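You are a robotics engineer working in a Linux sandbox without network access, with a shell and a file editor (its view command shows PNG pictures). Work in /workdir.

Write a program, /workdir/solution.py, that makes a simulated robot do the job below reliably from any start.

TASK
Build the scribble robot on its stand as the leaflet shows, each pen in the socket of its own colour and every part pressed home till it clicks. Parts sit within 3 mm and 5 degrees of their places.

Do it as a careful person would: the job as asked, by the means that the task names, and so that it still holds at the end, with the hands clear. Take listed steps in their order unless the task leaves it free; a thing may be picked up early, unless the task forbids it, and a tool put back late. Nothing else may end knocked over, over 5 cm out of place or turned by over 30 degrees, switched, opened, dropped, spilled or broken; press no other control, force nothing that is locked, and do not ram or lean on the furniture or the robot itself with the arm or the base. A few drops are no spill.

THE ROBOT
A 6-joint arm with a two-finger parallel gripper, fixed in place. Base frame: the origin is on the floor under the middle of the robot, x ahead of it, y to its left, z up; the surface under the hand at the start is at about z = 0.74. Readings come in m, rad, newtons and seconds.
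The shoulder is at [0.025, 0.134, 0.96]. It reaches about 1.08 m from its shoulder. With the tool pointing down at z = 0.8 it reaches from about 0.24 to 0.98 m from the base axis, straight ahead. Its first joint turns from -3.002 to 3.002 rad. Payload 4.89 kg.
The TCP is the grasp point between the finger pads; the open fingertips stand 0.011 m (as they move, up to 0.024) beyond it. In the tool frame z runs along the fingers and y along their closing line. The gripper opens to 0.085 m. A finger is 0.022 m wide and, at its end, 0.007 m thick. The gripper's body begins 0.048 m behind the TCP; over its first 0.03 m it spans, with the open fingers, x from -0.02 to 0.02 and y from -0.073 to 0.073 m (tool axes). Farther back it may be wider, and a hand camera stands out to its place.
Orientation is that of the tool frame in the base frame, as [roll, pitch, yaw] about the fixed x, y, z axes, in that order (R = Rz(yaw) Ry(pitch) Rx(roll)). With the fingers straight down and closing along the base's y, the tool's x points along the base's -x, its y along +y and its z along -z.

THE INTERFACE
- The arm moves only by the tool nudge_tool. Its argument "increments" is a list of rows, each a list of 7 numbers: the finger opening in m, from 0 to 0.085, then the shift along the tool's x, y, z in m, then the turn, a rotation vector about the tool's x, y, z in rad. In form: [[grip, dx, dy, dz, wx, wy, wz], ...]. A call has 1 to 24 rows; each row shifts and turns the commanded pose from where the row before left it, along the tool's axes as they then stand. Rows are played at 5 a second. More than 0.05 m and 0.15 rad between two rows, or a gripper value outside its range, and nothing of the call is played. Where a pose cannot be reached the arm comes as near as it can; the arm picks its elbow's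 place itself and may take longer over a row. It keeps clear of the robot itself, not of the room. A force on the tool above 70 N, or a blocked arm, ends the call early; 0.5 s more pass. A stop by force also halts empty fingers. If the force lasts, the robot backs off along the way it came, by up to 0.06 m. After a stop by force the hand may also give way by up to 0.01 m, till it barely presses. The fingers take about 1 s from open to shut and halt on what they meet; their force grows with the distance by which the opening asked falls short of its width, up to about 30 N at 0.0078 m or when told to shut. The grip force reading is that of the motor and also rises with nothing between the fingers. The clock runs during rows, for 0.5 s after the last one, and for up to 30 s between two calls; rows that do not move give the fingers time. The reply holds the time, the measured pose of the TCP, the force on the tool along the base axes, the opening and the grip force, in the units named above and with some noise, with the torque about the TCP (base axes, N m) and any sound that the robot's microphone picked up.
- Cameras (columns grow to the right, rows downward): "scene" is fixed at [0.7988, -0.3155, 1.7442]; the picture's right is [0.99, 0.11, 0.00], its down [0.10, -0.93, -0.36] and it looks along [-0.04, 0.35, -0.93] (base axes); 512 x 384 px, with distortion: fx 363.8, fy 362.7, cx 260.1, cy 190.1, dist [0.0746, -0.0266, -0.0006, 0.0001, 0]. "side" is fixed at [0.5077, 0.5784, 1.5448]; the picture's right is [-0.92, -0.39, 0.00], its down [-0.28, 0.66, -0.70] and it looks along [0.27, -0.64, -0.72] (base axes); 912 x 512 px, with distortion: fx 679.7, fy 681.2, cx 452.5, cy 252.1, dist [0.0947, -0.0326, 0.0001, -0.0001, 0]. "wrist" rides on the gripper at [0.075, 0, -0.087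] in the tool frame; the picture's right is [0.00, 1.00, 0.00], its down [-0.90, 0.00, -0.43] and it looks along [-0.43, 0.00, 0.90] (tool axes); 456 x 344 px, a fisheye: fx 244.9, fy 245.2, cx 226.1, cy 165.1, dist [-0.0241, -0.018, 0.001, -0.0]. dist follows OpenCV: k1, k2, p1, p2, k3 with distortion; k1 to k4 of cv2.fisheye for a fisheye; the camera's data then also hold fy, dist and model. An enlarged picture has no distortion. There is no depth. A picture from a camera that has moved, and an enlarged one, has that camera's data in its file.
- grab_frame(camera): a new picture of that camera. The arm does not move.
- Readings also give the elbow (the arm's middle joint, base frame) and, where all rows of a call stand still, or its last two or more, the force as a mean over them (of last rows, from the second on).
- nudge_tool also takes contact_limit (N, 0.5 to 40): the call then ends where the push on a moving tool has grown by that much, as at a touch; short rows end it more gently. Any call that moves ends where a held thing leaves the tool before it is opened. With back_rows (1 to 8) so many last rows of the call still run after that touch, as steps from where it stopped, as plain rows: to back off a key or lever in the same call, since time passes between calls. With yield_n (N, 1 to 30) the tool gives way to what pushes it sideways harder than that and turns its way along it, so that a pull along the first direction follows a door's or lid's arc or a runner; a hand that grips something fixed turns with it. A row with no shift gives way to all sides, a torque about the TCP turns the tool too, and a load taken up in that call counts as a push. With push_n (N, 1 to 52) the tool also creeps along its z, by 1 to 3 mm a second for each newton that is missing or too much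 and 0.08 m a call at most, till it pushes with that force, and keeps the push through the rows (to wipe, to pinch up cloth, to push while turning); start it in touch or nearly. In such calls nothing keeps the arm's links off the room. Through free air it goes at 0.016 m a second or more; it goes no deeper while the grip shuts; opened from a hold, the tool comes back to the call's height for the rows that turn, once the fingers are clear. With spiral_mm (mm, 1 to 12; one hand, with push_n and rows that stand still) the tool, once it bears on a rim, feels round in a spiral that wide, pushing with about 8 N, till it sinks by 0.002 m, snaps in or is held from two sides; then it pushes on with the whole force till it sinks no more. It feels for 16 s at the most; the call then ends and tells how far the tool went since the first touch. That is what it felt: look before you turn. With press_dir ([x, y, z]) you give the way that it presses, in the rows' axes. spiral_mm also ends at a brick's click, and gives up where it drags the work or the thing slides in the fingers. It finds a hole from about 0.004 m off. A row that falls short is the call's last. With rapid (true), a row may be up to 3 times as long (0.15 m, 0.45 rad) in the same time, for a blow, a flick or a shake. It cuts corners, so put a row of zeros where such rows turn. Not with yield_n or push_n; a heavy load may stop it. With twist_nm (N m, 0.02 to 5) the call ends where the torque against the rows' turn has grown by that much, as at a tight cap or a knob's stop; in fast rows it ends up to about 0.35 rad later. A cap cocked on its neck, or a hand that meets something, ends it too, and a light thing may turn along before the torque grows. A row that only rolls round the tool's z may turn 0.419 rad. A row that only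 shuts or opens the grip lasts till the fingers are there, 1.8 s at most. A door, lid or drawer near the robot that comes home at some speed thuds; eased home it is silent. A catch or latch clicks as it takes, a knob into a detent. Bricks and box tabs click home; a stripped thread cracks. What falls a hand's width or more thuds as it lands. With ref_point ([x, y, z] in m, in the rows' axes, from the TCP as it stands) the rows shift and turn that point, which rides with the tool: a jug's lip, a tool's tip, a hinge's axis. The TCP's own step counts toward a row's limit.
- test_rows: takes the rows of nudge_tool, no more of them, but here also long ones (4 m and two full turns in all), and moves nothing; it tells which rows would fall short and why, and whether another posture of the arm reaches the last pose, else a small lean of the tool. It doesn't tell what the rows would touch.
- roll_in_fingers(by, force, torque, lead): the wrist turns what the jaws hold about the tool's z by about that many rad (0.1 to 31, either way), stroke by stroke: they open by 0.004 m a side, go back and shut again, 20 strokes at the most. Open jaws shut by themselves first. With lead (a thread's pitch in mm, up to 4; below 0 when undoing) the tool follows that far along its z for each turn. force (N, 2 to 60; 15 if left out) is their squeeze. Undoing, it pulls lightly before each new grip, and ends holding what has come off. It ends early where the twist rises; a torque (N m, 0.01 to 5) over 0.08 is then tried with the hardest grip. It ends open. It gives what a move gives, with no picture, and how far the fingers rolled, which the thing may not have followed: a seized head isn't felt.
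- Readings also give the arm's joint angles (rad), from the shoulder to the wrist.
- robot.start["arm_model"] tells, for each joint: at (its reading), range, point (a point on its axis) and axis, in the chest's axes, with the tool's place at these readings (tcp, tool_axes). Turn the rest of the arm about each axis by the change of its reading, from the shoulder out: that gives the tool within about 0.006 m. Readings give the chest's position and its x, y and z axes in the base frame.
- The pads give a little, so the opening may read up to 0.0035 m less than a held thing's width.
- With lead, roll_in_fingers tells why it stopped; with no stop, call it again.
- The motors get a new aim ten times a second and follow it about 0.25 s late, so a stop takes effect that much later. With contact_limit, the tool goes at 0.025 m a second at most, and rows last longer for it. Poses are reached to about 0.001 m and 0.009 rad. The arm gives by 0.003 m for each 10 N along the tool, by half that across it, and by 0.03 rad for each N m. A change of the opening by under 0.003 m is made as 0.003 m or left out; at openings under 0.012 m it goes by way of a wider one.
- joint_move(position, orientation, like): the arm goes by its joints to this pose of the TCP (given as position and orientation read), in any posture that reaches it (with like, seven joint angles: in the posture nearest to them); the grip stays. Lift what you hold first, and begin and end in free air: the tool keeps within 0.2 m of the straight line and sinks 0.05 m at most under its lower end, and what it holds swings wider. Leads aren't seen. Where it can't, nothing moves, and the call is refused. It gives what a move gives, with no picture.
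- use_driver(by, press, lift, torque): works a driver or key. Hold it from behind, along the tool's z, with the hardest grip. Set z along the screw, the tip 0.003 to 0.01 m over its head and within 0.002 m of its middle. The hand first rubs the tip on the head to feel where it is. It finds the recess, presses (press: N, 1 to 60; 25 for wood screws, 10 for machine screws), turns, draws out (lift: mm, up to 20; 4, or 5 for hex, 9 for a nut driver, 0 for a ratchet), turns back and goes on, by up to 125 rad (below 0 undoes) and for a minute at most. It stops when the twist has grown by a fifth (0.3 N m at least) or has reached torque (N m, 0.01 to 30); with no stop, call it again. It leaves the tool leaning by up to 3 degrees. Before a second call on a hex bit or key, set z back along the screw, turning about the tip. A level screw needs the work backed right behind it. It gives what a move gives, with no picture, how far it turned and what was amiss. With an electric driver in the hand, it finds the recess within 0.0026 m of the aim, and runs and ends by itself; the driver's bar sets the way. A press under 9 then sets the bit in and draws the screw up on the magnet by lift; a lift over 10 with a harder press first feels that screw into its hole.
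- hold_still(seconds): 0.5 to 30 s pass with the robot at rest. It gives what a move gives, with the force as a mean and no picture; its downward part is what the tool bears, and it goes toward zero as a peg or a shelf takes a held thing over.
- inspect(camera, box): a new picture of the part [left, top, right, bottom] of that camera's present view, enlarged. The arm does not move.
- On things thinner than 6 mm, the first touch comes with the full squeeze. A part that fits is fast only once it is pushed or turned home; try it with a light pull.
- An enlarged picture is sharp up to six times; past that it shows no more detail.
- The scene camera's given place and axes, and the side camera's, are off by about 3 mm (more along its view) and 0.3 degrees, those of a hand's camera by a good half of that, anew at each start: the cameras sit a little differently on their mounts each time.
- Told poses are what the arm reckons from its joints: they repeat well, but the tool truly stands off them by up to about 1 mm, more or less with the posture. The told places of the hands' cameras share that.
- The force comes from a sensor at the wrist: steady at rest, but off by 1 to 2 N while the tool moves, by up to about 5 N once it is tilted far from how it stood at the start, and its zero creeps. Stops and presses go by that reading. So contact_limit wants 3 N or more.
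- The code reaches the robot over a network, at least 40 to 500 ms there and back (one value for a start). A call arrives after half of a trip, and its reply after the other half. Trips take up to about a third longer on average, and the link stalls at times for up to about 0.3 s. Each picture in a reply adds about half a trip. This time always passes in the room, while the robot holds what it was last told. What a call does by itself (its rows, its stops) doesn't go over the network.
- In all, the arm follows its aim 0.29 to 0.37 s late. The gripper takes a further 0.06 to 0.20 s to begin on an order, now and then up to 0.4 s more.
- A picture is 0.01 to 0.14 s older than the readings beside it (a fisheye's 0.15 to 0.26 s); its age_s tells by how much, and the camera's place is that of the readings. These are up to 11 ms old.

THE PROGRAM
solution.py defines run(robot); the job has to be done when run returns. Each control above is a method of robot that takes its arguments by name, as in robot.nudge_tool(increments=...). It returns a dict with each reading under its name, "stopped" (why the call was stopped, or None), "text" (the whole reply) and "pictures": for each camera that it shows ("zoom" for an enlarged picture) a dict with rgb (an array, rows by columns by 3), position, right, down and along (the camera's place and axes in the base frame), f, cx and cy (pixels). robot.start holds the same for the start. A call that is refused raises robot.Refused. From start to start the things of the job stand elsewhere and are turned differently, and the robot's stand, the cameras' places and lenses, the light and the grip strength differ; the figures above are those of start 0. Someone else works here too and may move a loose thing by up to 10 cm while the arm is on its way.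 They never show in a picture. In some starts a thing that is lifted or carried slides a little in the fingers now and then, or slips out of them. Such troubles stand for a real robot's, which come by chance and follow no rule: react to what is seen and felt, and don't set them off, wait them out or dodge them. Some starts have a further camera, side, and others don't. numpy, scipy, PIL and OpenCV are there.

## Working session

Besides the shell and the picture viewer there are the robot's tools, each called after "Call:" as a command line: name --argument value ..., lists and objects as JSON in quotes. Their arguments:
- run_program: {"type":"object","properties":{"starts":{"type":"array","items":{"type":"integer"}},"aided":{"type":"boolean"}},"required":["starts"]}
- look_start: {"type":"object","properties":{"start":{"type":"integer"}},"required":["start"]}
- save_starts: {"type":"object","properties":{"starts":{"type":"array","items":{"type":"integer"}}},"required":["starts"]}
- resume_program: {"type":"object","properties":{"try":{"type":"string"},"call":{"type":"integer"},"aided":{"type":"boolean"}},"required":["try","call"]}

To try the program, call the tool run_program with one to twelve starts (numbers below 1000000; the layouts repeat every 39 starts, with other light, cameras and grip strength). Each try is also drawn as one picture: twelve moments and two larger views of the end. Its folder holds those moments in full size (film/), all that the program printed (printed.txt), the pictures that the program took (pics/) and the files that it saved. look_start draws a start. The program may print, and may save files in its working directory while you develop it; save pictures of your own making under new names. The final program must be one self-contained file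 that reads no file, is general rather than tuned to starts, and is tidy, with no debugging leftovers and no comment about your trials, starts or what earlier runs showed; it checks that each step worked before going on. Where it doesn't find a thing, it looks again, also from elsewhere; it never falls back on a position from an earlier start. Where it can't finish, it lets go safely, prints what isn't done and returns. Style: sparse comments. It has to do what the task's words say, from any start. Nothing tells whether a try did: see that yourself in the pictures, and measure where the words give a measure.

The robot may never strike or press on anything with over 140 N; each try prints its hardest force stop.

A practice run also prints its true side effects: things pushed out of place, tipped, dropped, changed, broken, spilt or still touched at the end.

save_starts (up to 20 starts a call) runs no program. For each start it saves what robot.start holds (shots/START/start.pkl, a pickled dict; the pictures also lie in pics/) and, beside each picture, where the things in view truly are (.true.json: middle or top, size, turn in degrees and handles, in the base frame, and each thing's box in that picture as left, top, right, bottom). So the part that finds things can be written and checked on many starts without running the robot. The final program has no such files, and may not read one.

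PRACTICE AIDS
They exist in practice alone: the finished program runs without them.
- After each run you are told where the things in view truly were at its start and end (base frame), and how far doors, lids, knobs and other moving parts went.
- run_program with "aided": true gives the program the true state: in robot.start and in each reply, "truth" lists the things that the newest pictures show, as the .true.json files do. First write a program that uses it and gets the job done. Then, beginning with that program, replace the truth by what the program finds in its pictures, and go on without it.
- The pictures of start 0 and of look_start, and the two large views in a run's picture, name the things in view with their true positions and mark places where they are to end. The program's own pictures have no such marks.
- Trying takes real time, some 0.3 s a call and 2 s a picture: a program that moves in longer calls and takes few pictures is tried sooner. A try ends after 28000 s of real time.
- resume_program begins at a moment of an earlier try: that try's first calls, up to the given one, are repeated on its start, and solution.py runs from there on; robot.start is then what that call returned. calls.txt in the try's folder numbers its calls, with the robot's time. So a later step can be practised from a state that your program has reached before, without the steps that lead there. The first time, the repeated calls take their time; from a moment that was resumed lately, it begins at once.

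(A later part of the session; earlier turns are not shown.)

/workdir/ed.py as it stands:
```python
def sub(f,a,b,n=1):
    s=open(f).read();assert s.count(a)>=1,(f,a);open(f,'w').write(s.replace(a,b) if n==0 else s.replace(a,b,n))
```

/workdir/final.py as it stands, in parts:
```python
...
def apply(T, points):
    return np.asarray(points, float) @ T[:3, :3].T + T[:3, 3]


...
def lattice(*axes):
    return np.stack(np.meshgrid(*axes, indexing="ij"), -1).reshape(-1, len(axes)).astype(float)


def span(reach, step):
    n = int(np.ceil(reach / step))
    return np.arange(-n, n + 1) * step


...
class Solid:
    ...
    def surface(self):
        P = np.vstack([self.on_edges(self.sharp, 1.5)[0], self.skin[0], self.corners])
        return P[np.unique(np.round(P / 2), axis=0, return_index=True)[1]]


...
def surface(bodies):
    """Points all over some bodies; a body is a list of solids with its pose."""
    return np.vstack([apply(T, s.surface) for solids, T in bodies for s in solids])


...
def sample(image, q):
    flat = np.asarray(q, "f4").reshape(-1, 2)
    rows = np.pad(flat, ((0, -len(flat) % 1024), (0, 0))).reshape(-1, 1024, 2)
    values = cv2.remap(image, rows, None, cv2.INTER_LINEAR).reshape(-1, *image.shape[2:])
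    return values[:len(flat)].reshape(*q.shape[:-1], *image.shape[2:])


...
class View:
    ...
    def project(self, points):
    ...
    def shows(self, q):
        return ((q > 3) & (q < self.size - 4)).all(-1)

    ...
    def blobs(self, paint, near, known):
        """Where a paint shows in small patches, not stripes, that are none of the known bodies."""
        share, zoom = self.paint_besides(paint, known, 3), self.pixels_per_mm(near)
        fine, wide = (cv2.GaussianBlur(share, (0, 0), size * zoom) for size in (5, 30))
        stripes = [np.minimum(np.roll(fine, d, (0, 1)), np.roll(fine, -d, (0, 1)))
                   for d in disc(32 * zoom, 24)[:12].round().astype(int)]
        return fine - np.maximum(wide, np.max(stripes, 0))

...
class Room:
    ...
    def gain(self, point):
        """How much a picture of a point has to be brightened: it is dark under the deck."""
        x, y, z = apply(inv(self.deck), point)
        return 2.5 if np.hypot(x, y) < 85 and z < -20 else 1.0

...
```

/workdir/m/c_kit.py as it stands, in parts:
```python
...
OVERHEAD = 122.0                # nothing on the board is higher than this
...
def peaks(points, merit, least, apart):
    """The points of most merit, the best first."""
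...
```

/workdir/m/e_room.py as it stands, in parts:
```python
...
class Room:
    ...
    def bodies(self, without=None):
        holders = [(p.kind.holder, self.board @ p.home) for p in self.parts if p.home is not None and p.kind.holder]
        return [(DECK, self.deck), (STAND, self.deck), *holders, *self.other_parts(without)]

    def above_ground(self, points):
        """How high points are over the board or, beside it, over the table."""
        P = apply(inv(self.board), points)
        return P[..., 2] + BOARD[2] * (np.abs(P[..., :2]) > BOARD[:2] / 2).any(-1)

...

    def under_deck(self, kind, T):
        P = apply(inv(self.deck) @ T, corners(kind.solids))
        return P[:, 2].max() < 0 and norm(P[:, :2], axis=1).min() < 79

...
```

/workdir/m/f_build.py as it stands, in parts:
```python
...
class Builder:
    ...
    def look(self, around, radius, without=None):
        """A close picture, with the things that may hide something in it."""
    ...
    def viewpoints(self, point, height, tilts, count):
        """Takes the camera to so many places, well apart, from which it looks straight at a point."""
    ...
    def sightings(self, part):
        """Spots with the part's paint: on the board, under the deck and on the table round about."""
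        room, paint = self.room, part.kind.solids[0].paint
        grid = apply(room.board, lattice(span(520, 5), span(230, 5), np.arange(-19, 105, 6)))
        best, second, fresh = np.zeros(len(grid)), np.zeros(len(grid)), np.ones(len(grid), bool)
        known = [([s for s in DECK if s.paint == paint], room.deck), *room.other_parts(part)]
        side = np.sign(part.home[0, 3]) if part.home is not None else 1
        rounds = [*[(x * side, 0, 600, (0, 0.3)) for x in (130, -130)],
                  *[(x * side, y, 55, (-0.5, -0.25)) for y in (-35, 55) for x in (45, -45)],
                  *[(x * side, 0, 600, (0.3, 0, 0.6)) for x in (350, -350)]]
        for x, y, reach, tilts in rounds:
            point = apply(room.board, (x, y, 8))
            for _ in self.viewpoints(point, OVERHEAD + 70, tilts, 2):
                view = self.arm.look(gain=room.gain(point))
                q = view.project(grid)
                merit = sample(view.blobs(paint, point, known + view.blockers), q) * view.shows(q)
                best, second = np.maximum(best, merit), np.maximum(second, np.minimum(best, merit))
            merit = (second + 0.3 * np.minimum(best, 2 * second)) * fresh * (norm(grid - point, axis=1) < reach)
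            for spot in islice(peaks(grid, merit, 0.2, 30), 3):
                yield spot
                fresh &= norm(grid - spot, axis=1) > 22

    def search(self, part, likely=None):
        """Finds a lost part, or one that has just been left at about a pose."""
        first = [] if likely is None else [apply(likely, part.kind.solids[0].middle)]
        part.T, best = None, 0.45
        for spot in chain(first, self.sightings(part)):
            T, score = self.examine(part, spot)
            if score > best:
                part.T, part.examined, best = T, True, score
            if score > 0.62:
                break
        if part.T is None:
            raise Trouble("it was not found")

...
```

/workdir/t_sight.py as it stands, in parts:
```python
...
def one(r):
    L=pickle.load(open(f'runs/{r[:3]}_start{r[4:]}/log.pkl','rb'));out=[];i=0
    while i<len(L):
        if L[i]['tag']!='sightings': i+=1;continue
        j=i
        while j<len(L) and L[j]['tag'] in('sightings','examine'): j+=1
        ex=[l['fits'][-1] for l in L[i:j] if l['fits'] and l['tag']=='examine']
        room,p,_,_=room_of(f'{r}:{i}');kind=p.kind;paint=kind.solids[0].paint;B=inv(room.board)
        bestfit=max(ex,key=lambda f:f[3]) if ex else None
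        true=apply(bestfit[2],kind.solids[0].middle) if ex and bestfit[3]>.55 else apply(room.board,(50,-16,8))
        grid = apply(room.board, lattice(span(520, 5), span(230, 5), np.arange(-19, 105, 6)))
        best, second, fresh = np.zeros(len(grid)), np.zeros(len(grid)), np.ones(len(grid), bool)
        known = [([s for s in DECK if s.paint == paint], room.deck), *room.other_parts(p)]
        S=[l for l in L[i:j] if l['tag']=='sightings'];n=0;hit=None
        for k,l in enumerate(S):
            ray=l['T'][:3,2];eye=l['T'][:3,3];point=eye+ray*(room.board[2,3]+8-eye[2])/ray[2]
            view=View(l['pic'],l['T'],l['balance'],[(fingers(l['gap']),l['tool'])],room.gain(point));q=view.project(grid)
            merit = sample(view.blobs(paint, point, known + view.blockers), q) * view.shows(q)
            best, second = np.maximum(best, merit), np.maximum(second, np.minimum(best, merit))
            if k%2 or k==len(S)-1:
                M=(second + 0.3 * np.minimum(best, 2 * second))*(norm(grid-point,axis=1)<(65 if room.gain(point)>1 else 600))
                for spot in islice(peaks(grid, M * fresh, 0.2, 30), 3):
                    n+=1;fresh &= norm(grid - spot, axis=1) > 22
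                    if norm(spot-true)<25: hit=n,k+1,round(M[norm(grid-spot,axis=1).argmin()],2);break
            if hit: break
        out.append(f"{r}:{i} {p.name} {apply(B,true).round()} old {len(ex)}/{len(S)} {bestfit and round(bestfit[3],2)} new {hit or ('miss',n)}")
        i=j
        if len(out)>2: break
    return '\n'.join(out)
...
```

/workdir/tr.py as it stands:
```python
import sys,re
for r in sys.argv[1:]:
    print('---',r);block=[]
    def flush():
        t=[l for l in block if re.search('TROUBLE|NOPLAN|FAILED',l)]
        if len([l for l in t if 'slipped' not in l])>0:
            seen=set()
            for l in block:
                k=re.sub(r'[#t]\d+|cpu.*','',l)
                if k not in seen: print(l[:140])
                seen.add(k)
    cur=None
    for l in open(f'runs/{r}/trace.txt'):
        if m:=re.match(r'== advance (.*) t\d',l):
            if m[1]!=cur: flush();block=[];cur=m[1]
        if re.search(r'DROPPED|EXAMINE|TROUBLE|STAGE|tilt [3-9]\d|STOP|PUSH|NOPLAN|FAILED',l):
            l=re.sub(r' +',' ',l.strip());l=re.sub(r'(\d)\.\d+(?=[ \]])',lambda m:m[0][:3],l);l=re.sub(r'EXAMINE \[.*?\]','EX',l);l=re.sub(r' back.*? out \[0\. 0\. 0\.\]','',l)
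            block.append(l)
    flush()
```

```bash
cd /workdir; grep -n "advance\|plan\|EXAMINE\|DROPPED\|TROUBLE" runs/023_start73/trace.txt | awk '/advance switch/{f=1} /advance first lamp/{f=0} f' | sed 's/  */ /g' | cut -c1-150 | head -50; python3 tr.py 023_start46 | cut -c1-130| head -40; grep TROUBLE runs/023_start46/trace.txt | sort | uniq -c
```

```text
272:== advance switch t1673 call 509
273: plan direct w 16.0 30.0 tips [ 0. -0. 13.] tilt 0/0 back 45 out [0. 0. 0.] cpu 0.1
275: plan direct w 16.0 30.0 tips [ 0. -0. 13.] tilt 0/0 back 45 out [0. 0. 0.] cpu 0.1
281: DROPPED switch lift at row 5 of 5
282:!! TROUBLE in insert it slipped out of the fingers
286:== advance switch t1702 call 522
288: #157 EXAMINE [165. 200. 35.] n 2 low -25.3 score 0.37 [167.67 246.24 -14.83] axis [ 0.07 -0.03 -1. ] cpu 6.6
289: #159 EXAMINE [160. 225. 11.] n 2 low -17.8 score 0.37 [168.82 231.55 -4.55] axis [ 0.48 0.68 -0.55] cpu 7.1
290: #161 EXAMINE [165. 175. 53.] n 2 low 54.9 score 0.25 [176.35 199.02 65.64] axis [ 0.02 -0.59 -0.81] cpu 7.4
291: #166 EXAMINE [-15. 140. 101.] n 3 low 81.1 score 0.22 [ -5.84 172.59 91.22] axis [ 0.03 -0.86 -0.51] cpu 16.7
292: #169 EXAMINE [ 45. 185. 83.] n 3 low 55.6 score 0.26 [ 42.63 216.97 69.67] axis [-0.04 0.98 0.18] cpu 10.3
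293: #172 EXAMINE [ 10. 155. 83.] n 3 low 58.8 score 0.22 [ 17.94 185.96 70.9 ] axis [ 0.01 -0.91 -0.41] cpu 15.8
294: #176 EXAMINE [ 0. -30. -19.] n 2 low 0.0 score 0.00 [-21.22 -25.8 10.2 ] axis [-0. 0. -1.] cpu 5.8
295: #184 EXAMINE [35. 50. 17.] n 2 low -0.7 score 0.00 [ 1.07 51.14 9.61] axis [-0.02 0.01 -1. ] cpu 3.9
296: #187 EXAMINE [55. 70. 5.] n 3 low 12.5 score 0.02 [32.52 71.82 28.62] axis [0.58 0.56 0.6 ] cpu 8.8
297: #192 EXAMINE [-75. 60. 53.] n 3 low 37.0 score 0.15 [-50.37 45.55 50.18] axis [-0.66 0.27 -0.7 ] cpu 14.6
298: #196 EXAMINE [ 20. -160. 89.] n 3 low -25.5 score 0.14 [ 18.34 -168. -17.06] axis [ 0. 1. -0.06] cpu 11.7
299: #199 EXAMINE [ 75. 195. 41.] n 3 low 48.3 score 0.18 [ 56.66 200.03 57.97] axis [ 0.03 -0.95 -0.3 ] cpu 10.0
300: #202 EXAMINE [ 70. -165. 23.] n 3 low -25.5 score 0.14 [ 69.61 -193.59 -17.33] axis [-0. -1. 0.02] cpu 9.2
301: #206 EXAMINE [ 50. 190. 29.] n 3 low 6.4 score 0.22 [ 56.42 216.46 22.53] axis [ 0.04 -0.97 -0.25] cpu 8.2
302: #209 EXAMINE [-155. 230. -7.] n 3 low -25.2 score 0.29 [-134.34 240.62 -16.68] axis [-0.04 1. -0.06] cpu 9.7
303: #212 EXAMINE [-25. -40. 83.] n 3 low 48.0 score 0.25 [ -3.38 -44.45 62.68] axis [-0.92 0.05 -0.39] cpu 15.7
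304:!! TROUBLE in search it was not found
308:== advance switch t2231 call 658
310: #218 EXAMINE [165. 200. 35.] n 2 low -24.7 score 0.26 [167.25 244.23 -16.35] axis [-0.01 -1. 0.03] cpu 5.9
311: #220 EXAMINE [160. 225. 11.] n 2 low -21.5 score 0.36 [174.66 242.89 -6.26] axis [ 0.99 0.13 -0.06] cpu 6.2
312: #223 EXAMINE [ 55. 125. 101.] n 3 low 100.7 score 0.24 [ 52.79 160.69 116.47] axis [ 0.78 0.33 -0.53] cpu 17.1
313: #228 EXAMINE [-90. 230. -1.] n 3 low -25.5 score 0.34 [-96.92 231.87 -11.74] axis [ 0.03 -0.95 -0.3 ] cpu 9.9
314: #231 EXAMINE [-105. 195. 29.] n 3 low -25.6 score 0.33 [-117.25 235.46 -12.2 ] axis [-0.09 1. -0.01] cpu 10.1
315: #234 EXAMINE [175. 220. 29.] n 3 low -27.1 score 0.32 [176.36 247.85 -16.81] axis [-0. 0.02 -1. ] cpu 8.2
316: #238 EXAMINE [ 20. -45. 35.] n 2 low 43.6 score 0.39 [ 4.4 -43.97 58.33] axis [-0.1 0.98 -0.16] cpu 7.6
317: #245 EXAMINE [65. 55. 59.] n 3 low 35.9 score 0.19 [58.11 39.53 50.44] axis [ 0.83 0.43 -0.37] cpu 9.6
318: #248 EXAMINE [60. 90. 47.] n 3 low 50.6 score 0.12 [ 61.05 114.94 61.61] axis [-0. -0.86 -0.51] cpu 15.7
319: #253 EXAMINE [-65. 55. 59.] n 3 low 35.1 score 0.14 [-50.41 47.25 49.57] axis [-0.74 0.18 -0.65] cpu 14.4
320: #256 EXAMINE [-95. 60. 11.] n 3 low 0.0 score 0.00 [-62.32 51.23 10.2 ] axis [ 0. -0. -1.] cpu 10.8
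321: #260 EXAMINE [-145. 230. -7.] n 3 low -25.5 score 0.35 [-118.38 234.06 -12.25] axis [-0.03 1. -0.03] cpu 10.5
322: #263 EXAMINE [ 65. -170. 17.] n 3 low -5.9 score 0.19 [ 38.88 -177.77 3.42] axis [-0. -0.95 -0.31] cpu 10.4
323: #266 EXAMINE [360. 35. -1.] n 3 low -25.1 score 0.68 [358.65 36.56 -12.06] axis [-0.76 -0.65 -0. ] cpu 10.5
324: plan direct w 16.0 30.0 tips [ 4.6 -0. 15.1] tilt 40/50 back 45 out [0. 0. 0.] cpu 0.1
343:== advance switch t2737 call 797
344: plan direct w 16.0 30.0 tips [ 0. -0. 13.] tilt 1/0 back 45 out [0. 0. 0.] cpu 0.1
--- 023_start46
      1 !! TROUBLE in advance it slipped out of the fingers
      9 !! TROUBLE in insert it slipped out of the fingers
      1 !! TROUBLE in lay_down it slipped out of the fingers
```

```bash
cd /workdir; export OMP_NUM_THREADS=1 OPENBLAS_NUM_THREADS=1; python3 - <<'E'
from ed import sub
sub('m/e_room.py','''    def under_deck(self''','''    def resting_points(self, part):
        """A grid of the points at which a lost part may be: low over the ground, or held up by something."""
        grid = apply(self.board, lattice(span(520, 5), span(230, 5), np.arange(-19, 105, 6)))
        height, things = self.above_ground(grid), cKDTree(surface(self.bodies(part))[:, :2])
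        propped = np.isfinite(things.query(grid[:, :2], distance_upper_bound=30)[0])
        return grid[(height > 0) & ((height < 28) | propped)]

    def under_deck(self''')
sub('m/f_build.py',"grid = apply(room.board, lattice(span(520, 5), span(230, 5), np.arange(-19, 105, 6)))","grid = room.resting_points(part)")
sub('t_sight.py',"grid = apply(room.board, lattice(span(520, 5), span(230, 5), np.arange(-19, 105, 6)))","grid = room.resting_points(p)")
sub('t_sight.py',"if len(out)>2: break","if len(out)>9: break")
sub('t_sight.py',"n+=1;fresh","n+=1;F.append(apply(B,spot).round().astype(int).tolist());fresh")
sub('t_sight.py',"n=0;hit=None","n=0;hit=None;F=[]")
sub('t_sight.py',"""new {hit or ('miss',n)}")""","""new {hit or ('miss',n)} {F[:-1]}")""")
sub('t_sight.py',"else apply(room.board,(50,-16,8))","else apply(room.board,(50,-16,8) if r=='022_34' else (358,36,-12))")
E
./mk.sh m/y_drop.py; timeout 550 python3 t_sight.py 023_73 022_34 023_41 023_43 023_46 023_50 023_55 023_63 | grep -v "new (1, 2" | cut -c1-420
```

```text
023_73:130 weight [-96. -51.   6.] old 1/4 0.77 new (1, 4, np.float64(0.8)) []
023_73:154 switch [358.  36. -12.] old 16/14 0.37 new ('miss', 19) [[155, 230, -1], [185, 230, -7], [-10, -35, 59], [-150, 225, -1], [-195, -135, 23], [55, 220, -1], [-15, -15, 17], [-25, -30, 41], [-25, 5, 41], [-35, -10, 5], [65, 70, 65], [35, 50, 17], [5, 100, 35], [-35, 20, 59], [-75, 45, 65], [0, 25, 41], [-25, -40, 83], [-195, -195, -1]]
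023_73:215 switch [359.  37. -12.] old 14/13 0.68 new (20, 13, np.float64(0.81)) [[155, 230, -1], [185, 230, -7], [0, -40, 71], [-90, 230, -1], [-220, -135, 5], [65, -205, -7], [25, -55, 59], [30, -5, 41], [20, -45, 29], [-5, -10, 53], [-15, -40, 53], [-20, 20, 35], [75, 80, 59], [40, 85, 65], [20, 40, 23], [-55, 85, 65], [-65, 40, 65], [-5, 35, 23], [-145, 230, -7]]
022_34:175 switch [ 50. -16.   8.] old 24/14 0.44 new (8, 6, np.float64(0.38)) [[-60, 20, 65], [165, 230, -1], [60, 40, 53], [-190, -130, 11], [-50, 30, 41], [5, 165, -13], [50, -10, 53]]
022_34:259 switch [ 50. -16.   8.] old 24/14 0.48 new (8, 6, np.float64(0.36)) [[-60, 20, 65], [35, 15, 59], [-5, -40, 65], [-190, -130, 11], [160, 230, -1], [-50, 30, 41], [50, -10, 53]]
023_41:13 motor [113. -52.  24.] old 2/2 0.63 new (3, 2, np.float64(0.69)) [[-45, 20, 59], [230, 175, -13]]
023_41:153 red pen [-247.   35.   89.] old 1/11 0.91 new (1, 11, np.float64(1.01)) []
023_46:13 motor [160. -79.  24.] old 1/2 0.69 new (2, 2, np.float64(0.67)) [[-35, 20, 59]]
023_46:22 motor [ 82. -36.  25.] old 1/2 0.62 new (3, 2, np.float64(0.66)) [[-35, 20, 59], [60, 40, 59]]
023_50:77 second lamp [-49.  -6.   8.] old 1/6 0.77 new (1, 6, np.float64(0.7)) []
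023_50:88 second lamp [-49.  -6.   7.] old 1/6 0.82 new (1, 6, np.float64(0.81)) []
023_50:99 second lamp [-49.  -6.   8.] old 1/6 0.8 new (1, 6, np.float64(0.82)) []
023_50:110 second lamp [-49.  -6.   7.] old 1/6 0.79 new (1, 6, np.float64(0.69)) []
023_50:120 second lamp [-49.  -6.   8.] old 1/6 0.78 new (1, 6, np.float64(0.85)) []
023_50:159 green pen [-245.   94.   89.] old 1/11 0.83 new (1, 11, np.float64(0.92)) []
023_55:95 weight [ -63. -122.    6.] old 1/4 0.71 new (1, 4, np.float64(0.76)) []
023_55:179 first lamp [-91.  10.  15.] old 1/6 0.84 new (1, 6, np.float64(0.77)) []
023_63:35 weight [ -45. -104.    6.] old 2/4 0.66 new (1, 4, np.float64(0.69)) []
023_63:399 red pen [-244.   36.   89.] old 6/13 0.89 new (3, 13, np.float64(1.05)) [[-45, 230, -1], [-235, 40, 65]]
```

```bash
cd /workdir; export OMP_NUM_THREADS=1 OPENBLAS_NUM_THREADS=1; python3 - <<'E'
from ed import sub
s=open('m/f_build.py').read()
a=s.index("        side = np.sign(part.home[0, 3])");b=s.index("    def search(self, part, likely=None):")
s=s[:a]+'''        side = np.sign(part.home[0, 3]) if part.home is not None else 1
        steep, slanting = (0, 0.3, 0.6), (-0.5, -0.25)
        rounds = [(170, 0, 220, 3, steep), (45, -35, 55, 2, slanting), (45, 55, 55, 2, slanting),
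                  (350, 0, 220, 3, steep), (-140, 0, 220, 3, steep), (-45, -35, 55, 2, slanting),
                  (-45, 55, 55, 2, slanting), (-350, 0, np.inf, 8, steep)]
        for x, y, reach, count, tilts in rounds:
            point = apply(room.board, (x * side, y, 8))
            for _ in self.viewpoints(point, OVERHEAD + 70, tilts, 2 + (tilts is steep)):
                view = self.arm.look(gain=room.gain(point))
                q = view.project(grid)
                merit = sample(view.blobs(paint, point, known + view.blockers), q) * view.shows(q)
                best, second = np.maximum(best, merit), np.maximum(second, np.minimum(best, merit))
            merit = (second + 0.3 * np.minimum(best, 2 * second)) * fresh * (norm(grid - point, axis=1) < reach)
            for spot in islice(peaks(grid, merit, 0.2, 30), count):
                yield spot
                fresh &= norm(grid - spot, axis=1) > 22

'''+s[b:]
open('m/f_build.py','w').write(s)
E
./mk.sh m/y_drop.py; sed -i 's/^DROP_P=.*/DROP_P=float(0.7)/' m/y_drop.py; ./mk.sh m/y_drop.py; python3 t_plan.py 0 5 7
```

```text
0 0/16 0/12 15/13 0/12 0/12 0/26 0/82 0/82 0/82 0/82 0.65 [824.  12.] 2.2s
5 0/16 0/12 0/13 0/12 0/12 0/26 0/82 0/82 0/82 0/82 0.67 [746. -64.] 0.8s
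7 0/16 0/12 15/13 0/12 0/12 0/26 0/82 0/82 0/82 0/82 0.64 [824.  76.] 1.0s
```

Call:
run_program --starts '[55,63,73,44,49,60,67,71]'

```text
start 55: the program ran to its end; ended at 1178 s after 535 calls; force stops 0; side effects: none; picture: runs/024_start55/film.png
truly, at the start (base frame, m): red felt pen middle [0.63, 0.233, 0.819], turned -45.0 degrees; blue felt pen middle [0.545, 0.148, 0.819], turned -45.0 degrees; green felt pen middle [0.672, 0.276, 0.819], turned -45.0 degrees; purple felt pen middle [0.587, 0.191, 0.819], turned -45.0 degrees; shaker motor middle [0.834, -0.134, 0.782], turned -45.0 degrees; off-centre weight middle [0.89, -0.19, 0.781], turned -45.0 degrees; teal block battery middle [0.902, -0.074, 0.789], turned -45.0 degrees; plug-in switch middle [0.958, -0.124, 0.78], turned -45.0 degrees; plug-in lamp middle [0.619, 0.11, 0.783], turned -45.0 degrees; plug-in lamp middle [0.668, 0.159, 0.783], turned -45.0 degrees; round deck middle [0.785, 0.042, 0.829], turned -45.0 degrees
truly, at the end (base frame, m): red felt pen middle [0.726, 0.043, 0.82], turned -23.0 degrees; blue felt pen middle [0.785, -0.017, 0.82], turned -62.0 degrees; green felt pen middle [0.845, 0.042, 0.82], turned -46.0 degrees; purple felt pen middle [0.786, 0.102, 0.82], turned 94.0 degrees; shaker motor middle [0.786, 0.042, 0.841], turned -45.0 degrees; off-centre weight middle [0.792, 0.036, 0.857], turned -45.0 degrees; teal block battery middle [0.821, 0.078, 0.848], turned -45.0 degrees; plug-in switch middle [0.749, 0.006, 0.839], turned -45.0 degrees; plug-in lamp middle [0.748, 0.081, 0.842], turned -78.0 degrees; plug-in lamp middle [0.824, 0.004, 0.842], turned -45.0 degrees; round deck middle [0.786, 0.042, 0.829], turned -45.0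 degrees; scribble robot board middle [0.778, 0.035, 0.782], turned -45.0 degrees
dropped 8 troubles 8
slid 0 snaps 10 cpu 219

start 63: the program ran to its end; ended at 1965 s after 856 calls; force stops 0; side effects: bot pen blue on the floor; picture: runs/024_start63/film.png
truly, at the start (base frame, m): red felt pen middle [0.524, 0.198, 0.819], turned -45.0 degrees; blue felt pen middle [0.439, 0.113, 0.819], turned -45.0 degrees; green felt pen middle [0.566, 0.24, 0.819], turned -45.0 degrees; purple felt pen middle [0.481, 0.155, 0.819], turned -45.0 degrees; shaker motor middle [0.728, -0.17, 0.782], turned -45.0 degrees; off-centre weight middle [0.784, -0.226, 0.781], turned -45.0 degrees; teal block battery middle [0.795, -0.11, 0.789], turned -45.0 degrees; plug-in switch middle [0.852, -0.159, 0.78], turned -45.0 degrees; plug-in lamp middle [0.513, 0.074, 0.783], turned -45.0 degrees; plug-in lamp middle [0.562, 0.124, 0.783], turned -45.0 degrees; round deck middle [0.679, 0.007, 0.829], turned -45.0 degrees
truly, at the end (base frame, m): red felt pen middle [0.621, 0.007, 0.82], turned 99.0 degrees; blue felt pen middle [0.273, -0.121, 0.007], turned 157.0 degrees; green felt pen middle [0.696, 0.216, 0.747], turned 38.0 degrees; purple felt pen middle [0.68, 0.066, 0.82], turned -18.0 degrees; shaker motor middle [0.68, 0.007, 0.841], turned -45.0 degrees; off-centre weight middle [0.686, 0.0, 0.857], turned -47.0 degrees; teal block battery middle [0.716, 0.042, 0.848], turned -45.0 degrees; plug-in switch middle [0.643, -0.03, 0.839], turned -44.0 degrees; plug-in lamp middle [0.642, 0.045, 0.842], turned -64.0 degrees; plug-in lamp middle [0.718, -0.031, 0.842], turned -167.0 degrees; round deck middle [0.68, 0.007, 0.829], turned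 -45.0 degrees; scribble robot board middle [0.672, 0.0, 0.782], turned -45.0 degrees
FAILED green pen the hand cannot get at it
FAILED blue pen it was not found
dropped 9 troubles 20
slid 1 snaps 8 cpu 358

start 73: the program ran to its end; ended at 1751 s after 654 calls; force stops 0; side effects: none; picture: runs/024_start73/film.png
truly, at the start (base frame, m): red felt pen middle [0.559, 0.233, 0.819], turned -45.0 degrees; blue felt pen middle [0.474, 0.148, 0.819], turned -45.0 degrees; green felt pen middle [0.602, 0.276, 0.819], turned -45.0 degrees; purple felt pen middle [0.517, 0.191, 0.819], turned -45.0 degrees; shaker motor middle [0.764, -0.134, 0.782], turned -45.0 degrees; off-centre weight middle [0.82, -0.19, 0.781], turned -45.0 degrees; teal block battery middle [0.831, -0.074, 0.789], turned -45.0 degrees; plug-in switch middle [0.887, -0.124, 0.78], turned -45.0 degrees; plug-in lamp middle [0.548, 0.11, 0.783], turned -45.0 degrees; plug-in lamp middle [0.598, 0.159, 0.783], turned -45.0 degrees
truly, at the end (base frame, m): red felt pen middle [0.655, 0.044, 0.82], turned -47.0 degrees; blue felt pen middle [0.713, -0.017, 0.82], turned -25.0 degrees; green felt pen middle [0.774, 0.041, 0.82], turned -72.0 degrees; purple felt pen middle [0.716, 0.102, 0.82], turned -19.0 degrees; shaker motor middle [0.714, 0.043, 0.841], turned -46.0 degrees; off-centre weight middle [0.721, 0.036, 0.857], turned -45.0 degrees; teal block battery middle [0.75, 0.077, 0.848], turned 134.0 degrees; plug-in switch middle [0.677, 0.007, 0.839], turned -45.0 degrees; plug-in lamp middle [0.666, 0.066, 0.772], turned 48.0 degrees; plug-in lamp middle [0.752, 0.004, 0.842], turned 175.0 degrees; round deck middle [0.714, 0.043, 0.829], turned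 -46.0 degrees; scribble robot board middle [0.707, 0.035, 0.782], turned -45.0 degrees
FAILED second lamp the hand cannot get at it
dropped 7 troubles 14
slid 4 snaps 9 cpu 380

start 44: the program ran to its end; ended at 1108 s after 543 calls; force stops 0; side effects: none; picture: runs/024_start44/film.png
truly, at the start (base frame, m): red felt pen middle [0.594, 0.127, 0.819], turned -45.0 degrees; blue felt pen middle [0.51, 0.042, 0.819], turned -45.0 degrees; green felt pen middle [0.637, 0.17, 0.819], turned -45.0 degrees; purple felt pen middle [0.552, 0.085, 0.819], turned -45.0 degrees; shaker motor middle [0.799, -0.24, 0.782], turned -45.0 degrees; off-centre weight middle [0.855, -0.296, 0.781], turned -45.0 degrees; teal block battery middle [0.866, -0.18, 0.789], turned -45.0 degrees; plug-in switch middle [0.923, -0.23, 0.78], turned -45.0 degrees; plug-in lamp middle [0.583, 0.004, 0.783], turned -45.0 degrees; plug-in lamp middle [0.633, 0.053, 0.783], turned -45.0 degrees; round deck middle [0.75, -0.064, 0.829], turned -45.0 degrees
truly, at the end (base frame, m): red felt pen middle [0.69, -0.062, 0.82], turned -44.0 degrees; blue felt pen middle [0.75, -0.122, 0.82], turned -170.0 degrees; green felt pen middle [0.809, -0.063, 0.82], turned 93.0 degrees; purple felt pen middle [0.75, -0.003, 0.82], turned 143.0 degrees; shaker motor middle [0.75, -0.063, 0.841], turned -45.0 degrees; off-centre weight middle [0.756, -0.069, 0.857], turned -45.0 degrees; teal block battery middle [0.785, -0.027, 0.848], turned -45.0 degrees; plug-in switch middle [0.713, -0.099, 0.839], turned -44.0 degrees; plug-in lamp middle [0.711, -0.024, 0.842], turned -166.0 degrees; plug-in lamp middle [0.788, -0.101, 0.842], turned -65.0 degrees; round deck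 middle [0.75, -0.063, 0.829], turned -45.0 degrees; scribble robot board middle [0.743, -0.071, 0.782], turned -45.0 degrees
dropped 7 troubles 7
slid 0 snaps 10 cpu 252

start 49: the program ran to its end; ended at 1860 s after 810 calls; force stops 0; side effects: none; picture: runs/024_start49/film.png
truly, at the start (base frame, m): red felt pen middle [0.594, 0.198, 0.819], turned -45.0 degrees; blue felt pen middle [0.51, 0.113, 0.819], turned -45.0 degrees; green felt pen middle [0.637, 0.24, 0.819], turned -45.0 degrees; purple felt pen middle [0.552, 0.155, 0.819], turned -45.0 degrees; shaker motor middle [0.799, -0.17, 0.782], turned -45.0 degrees; off-centre weight middle [0.855, -0.226, 0.781], turned -45.0 degrees; teal block battery middle [0.866, -0.11, 0.789], turned -45.0 degrees; plug-in switch middle [0.923, -0.159, 0.78], turned -45.0 degrees; plug-in lamp middle [0.583, 0.074, 0.783], turned -45.0 degrees; plug-in lamp middle [0.633, 0.124, 0.783], turned -45.0 degrees; round deck middle [0.75, 0.007, 0.829], turned -45.0 degrees; scribble robot board middle [0.742, 0.0, 0.782], turned -45.0 degrees
truly, at the end (base frame, m): red felt pen middle [0.69, 0.009, 0.82], turned 168.0 degrees; blue felt pen middle [0.747, -0.052, 0.82], turned -13.0 degrees; green felt pen middle [0.808, 0.006, 0.82], turned 144.0 degrees; purple felt pen middle [0.75, 0.067, 0.82], turned 145.0 degrees; shaker motor middle [0.749, 0.008, 0.841], turned -46.0 degrees; off-centre weight middle [0.755, 0.001, 0.857], turned -46.0 degrees; teal block battery middle [0.785, 0.042, 0.849], turned -47.0 degrees; plug-in switch middle [0.711, -0.028, 0.839], turned -46.0 degrees; plug-in lamp middle [0.712, 0.047, 0.842], turned -170.0 degrees; plug-in lamp middle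 [0.786, -0.032, 0.842], turned -78.0 degrees; round deck middle [0.749, 0.008, 0.829], turned -46.0 degrees; scribble robot board middle [0.742, 0.0, 0.782], turned -45.0 degrees
dropped 8 troubles 12
slid 2 snaps 10 cpu 423

start 60: the program ran to its end; ended at 1558 s after 737 calls; force stops 0; side effects: none; picture: runs/024_start60/film.png
truly, at the start (base frame, m): red felt pen middle [0.63, 0.163, 0.819], turned -45.0 degrees; blue felt pen middle [0.545, 0.078, 0.819], turned -45.0 degrees; green felt pen middle [0.672, 0.205, 0.819], turned -45.0 degrees; purple felt pen middle [0.587, 0.12, 0.819], turned -45.0 degrees; shaker motor middle [0.834, -0.205, 0.782], turned -45.0 degrees; off-centre weight middle [0.89, -0.261, 0.781], turned -45.0 degrees; teal block battery middle [0.902, -0.145, 0.789], turned -45.0 degrees; plug-in switch middle [0.958, -0.194, 0.78], turned -45.0 degrees; plug-in lamp middle [0.619, 0.039, 0.783], turned -45.0 degrees; plug-in lamp middle [0.668, 0.088, 0.783], turned -45.0 degrees; round deck middle [0.785, -0.028, 0.829], turned -45.0 degrees; scribble robot board middle [0.778, -0.035, 0.782], turned -45.0 degrees
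truly, at the end (base frame, m): red felt pen middle [0.724, -0.028, 0.82], turned 168.0 degrees; blue felt pen middle [0.783, -0.088, 0.82], turned -45.0 degrees; green felt pen middle [0.843, -0.029, 0.82], turned 98.0 degrees; purple felt pen middle [0.784, 0.031, 0.82], turned 10.0 degrees; shaker motor middle [0.784, -0.028, 0.841], turned -46.0 degrees; off-centre weight middle [0.79, -0.035, 0.857], turned -45.0 degrees; teal block battery middle [0.819, 0.007, 0.849], turned 135.0 degrees; plug-in switch middle [0.747, -0.065, 0.839], turned 135.0 degrees; plug-in lamp middle [0.746, 0.01, 0.842], turned -46.0 degrees; plug-in lamp middle [0.822, -0.067, 0.842], turned -77.0 degrees; round deck middle [0.784, -0.028, 0.829], turned -45.0 degrees; scribble robot board middle [0.778, -0.035, 0.782], turned -45.0 degrees
dropped 8 troubles 9
slid 9 snaps 10 cpu 412

start 67: the program ran to its end; ended at 886 s after 443 calls; force stops 0; side effects: none; picture: runs/024_start67/film.png
truly, at the start (base frame, m): red felt pen middle [0.7, 0.233, 0.819], turned -45.0 degrees; blue felt pen middle [0.616, 0.148, 0.819], turned -45.0 degrees; green felt pen middle [0.743, 0.276, 0.819], turned -45.0 degrees; purple felt pen middle [0.658, 0.191, 0.819], turned -45.0 degrees; shaker motor middle [0.905, -0.134, 0.782], turned -45.0 degrees; off-centre weight middle [0.961, -0.19, 0.781], turned -45.0 degrees; teal block battery middle [0.972, -0.074, 0.789], turned -45.0 degrees; plug-in switch middle [1.029, -0.124, 0.78], turned -45.0 degrees; plug-in lamp middle [0.689, 0.11, 0.783], turned -45.0 degrees; plug-in lamp middle [0.739, 0.159, 0.783], turned -45.0 degrees
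truly, at the end (base frame, m): red felt pen middle [0.796, 0.045, 0.82], turned -120.0 degrees; blue felt pen middle [0.854, -0.016, 0.82], turned 142.0 degrees; green felt pen middle [0.915, 0.041, 0.82], turned -46.0 degrees; purple felt pen middle [0.857, 0.102, 0.82], turned -46.0 degrees; shaker motor middle [0.855, 0.043, 0.841], turned -47.0 degrees; off-centre weight middle [0.862, 0.036, 0.857], turned -47.0 degrees; teal block battery middle [0.892, 0.077, 0.849], turned 134.0 degrees; plug-in switch middle [0.817, 0.007, 0.839], turned -47.0 degrees; plug-in lamp middle [0.818, 0.082, 0.842], turned -46.0 degrees; plug-in lamp middle [0.892, 0.004, 0.842], turned -47.0 degrees; round deck middle [0.855, 0.043, 0.829], turned -47.0 degrees; scribble robot board middle [0.849, 0.035, 0.782], turned -45.0 degrees
dropped 3 troubles 3
slid 1 snaps 10 cpu 240

start 71: the program ran to its end; ended at 1886 s after 858 calls; force stops 0; side effects: bot pen blue on the floor; picture: runs/024_start71/film.png
truly, at the start (base frame, m): red felt pen middle [0.665, 0.127, 0.819], turned -45.0 degrees; blue felt pen middle [0.58, 0.042, 0.819], turned -45.0 degrees; green felt pen middle [0.708, 0.17, 0.819], turned -45.0 degrees; purple felt pen middle [0.623, 0.085, 0.819], turned -45.0 degrees; shaker motor middle [0.87, -0.24, 0.782], turned -45.0 degrees; off-centre weight middle [0.926, -0.296, 0.781], turned -45.0 degrees; teal block battery middle [0.937, -0.18, 0.789], turned -45.0 degrees; plug-in switch middle [0.993, -0.23, 0.78], turned -45.0 degrees; plug-in lamp middle [0.654, 0.004, 0.783], turned -45.0 degrees; plug-in lamp middle [0.704, 0.053, 0.783], turned -45.0 degrees
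truly, at the end (base frame, m): red felt pen middle [0.761, -0.063, 0.82], turned -147.0 degrees; blue felt pen middle [0.377, -0.197, 0.007], turned 7.0 degrees; green felt pen middle [0.882, 0.137, 0.747], turned 60.0 degrees; purple felt pen middle [0.821, -0.004, 0.82], turned -112.0 degrees; shaker motor middle [0.821, -0.063, 0.841], turned -45.0 degrees; off-centre weight middle [0.827, -0.069, 0.857], turned -45.0 degrees; teal block battery middle [0.856, -0.028, 0.848], turned -45.0 degrees; plug-in switch middle [0.784, -0.1, 0.839], turned -45.0 degrees; plug-in lamp middle [0.783, -0.025, 0.842], turned -46.0 degrees; plug-in lamp middle [0.859, -0.101, 0.842], turned -65.0 degrees; round deck middle [0.821, -0.063, 0.829], turned -45.0 degrees; scribble robot board middle [0.813, -0.071, 0.782], turned -45.0 degrees
FAILED green pen the hand cannot get at it
FAILED blue pen it was not found
dropped 9 troubles 19
slid 0 snaps 8 cpu 346
```

```bash
cd /workdir && ls && ls m && wc -l m/*.py && cat mk.sh
```

```text
cal012.pkl
deckfit.pkl
ed.py
ex.py
final.py
fitdeck.py
fitparts.py
m
m_021
m_022
m_old
mk.sh
mont.py
ortho0.py
ov.py
pics
runs
shots
show.py
solution.py
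src
start0
t_bat.py
t_bat2.py
t_chain.py
t_col.py
t_cov.py
t_cov2.py
t_dbg.py
t_deck.py
t_dims.py
t_ex.py
t_ex2.py
t_ex3.py
t_find.py
t_green.py
t_grip.py
t_leaf.py
t_lib.py
t_paint.py
t_plan.py
t_sight.py
t_stand.py
t_survey.py
t_sw.py
t_v.py
t_why.py
t_why2.py
tr.py
v
a_geom.py
b_fit.py
c_kit.py
d_arm.py
e_room.py
f_build.py
x_drops.py
x_hyst.py
x_shapes.py
y_drop.py
z_dev.py
  251 m/a_geom.py
  204 m/b_fit.py
  263 m/c_kit.py
  123 m/d_arm.py
  251 m/e_room.py
  471 m/f_build.py
   29 m/x_drops.py
   17 m/x_hyst.py
   30 m/x_shapes.py
   31 m/y_drop.py
  104 m/z_dev.py
 1774 total
#!/bin/bash
cd /workdir; cat m/[a-f]_*.py > final.py
if [ "$1" = final ]; then cp final.py solution.py; else cat final.py m/z_dev.py "$@" > solution.py; fi
python3 -c "import ast;ast.parse(open('/workdir/solution.py').read())"
```

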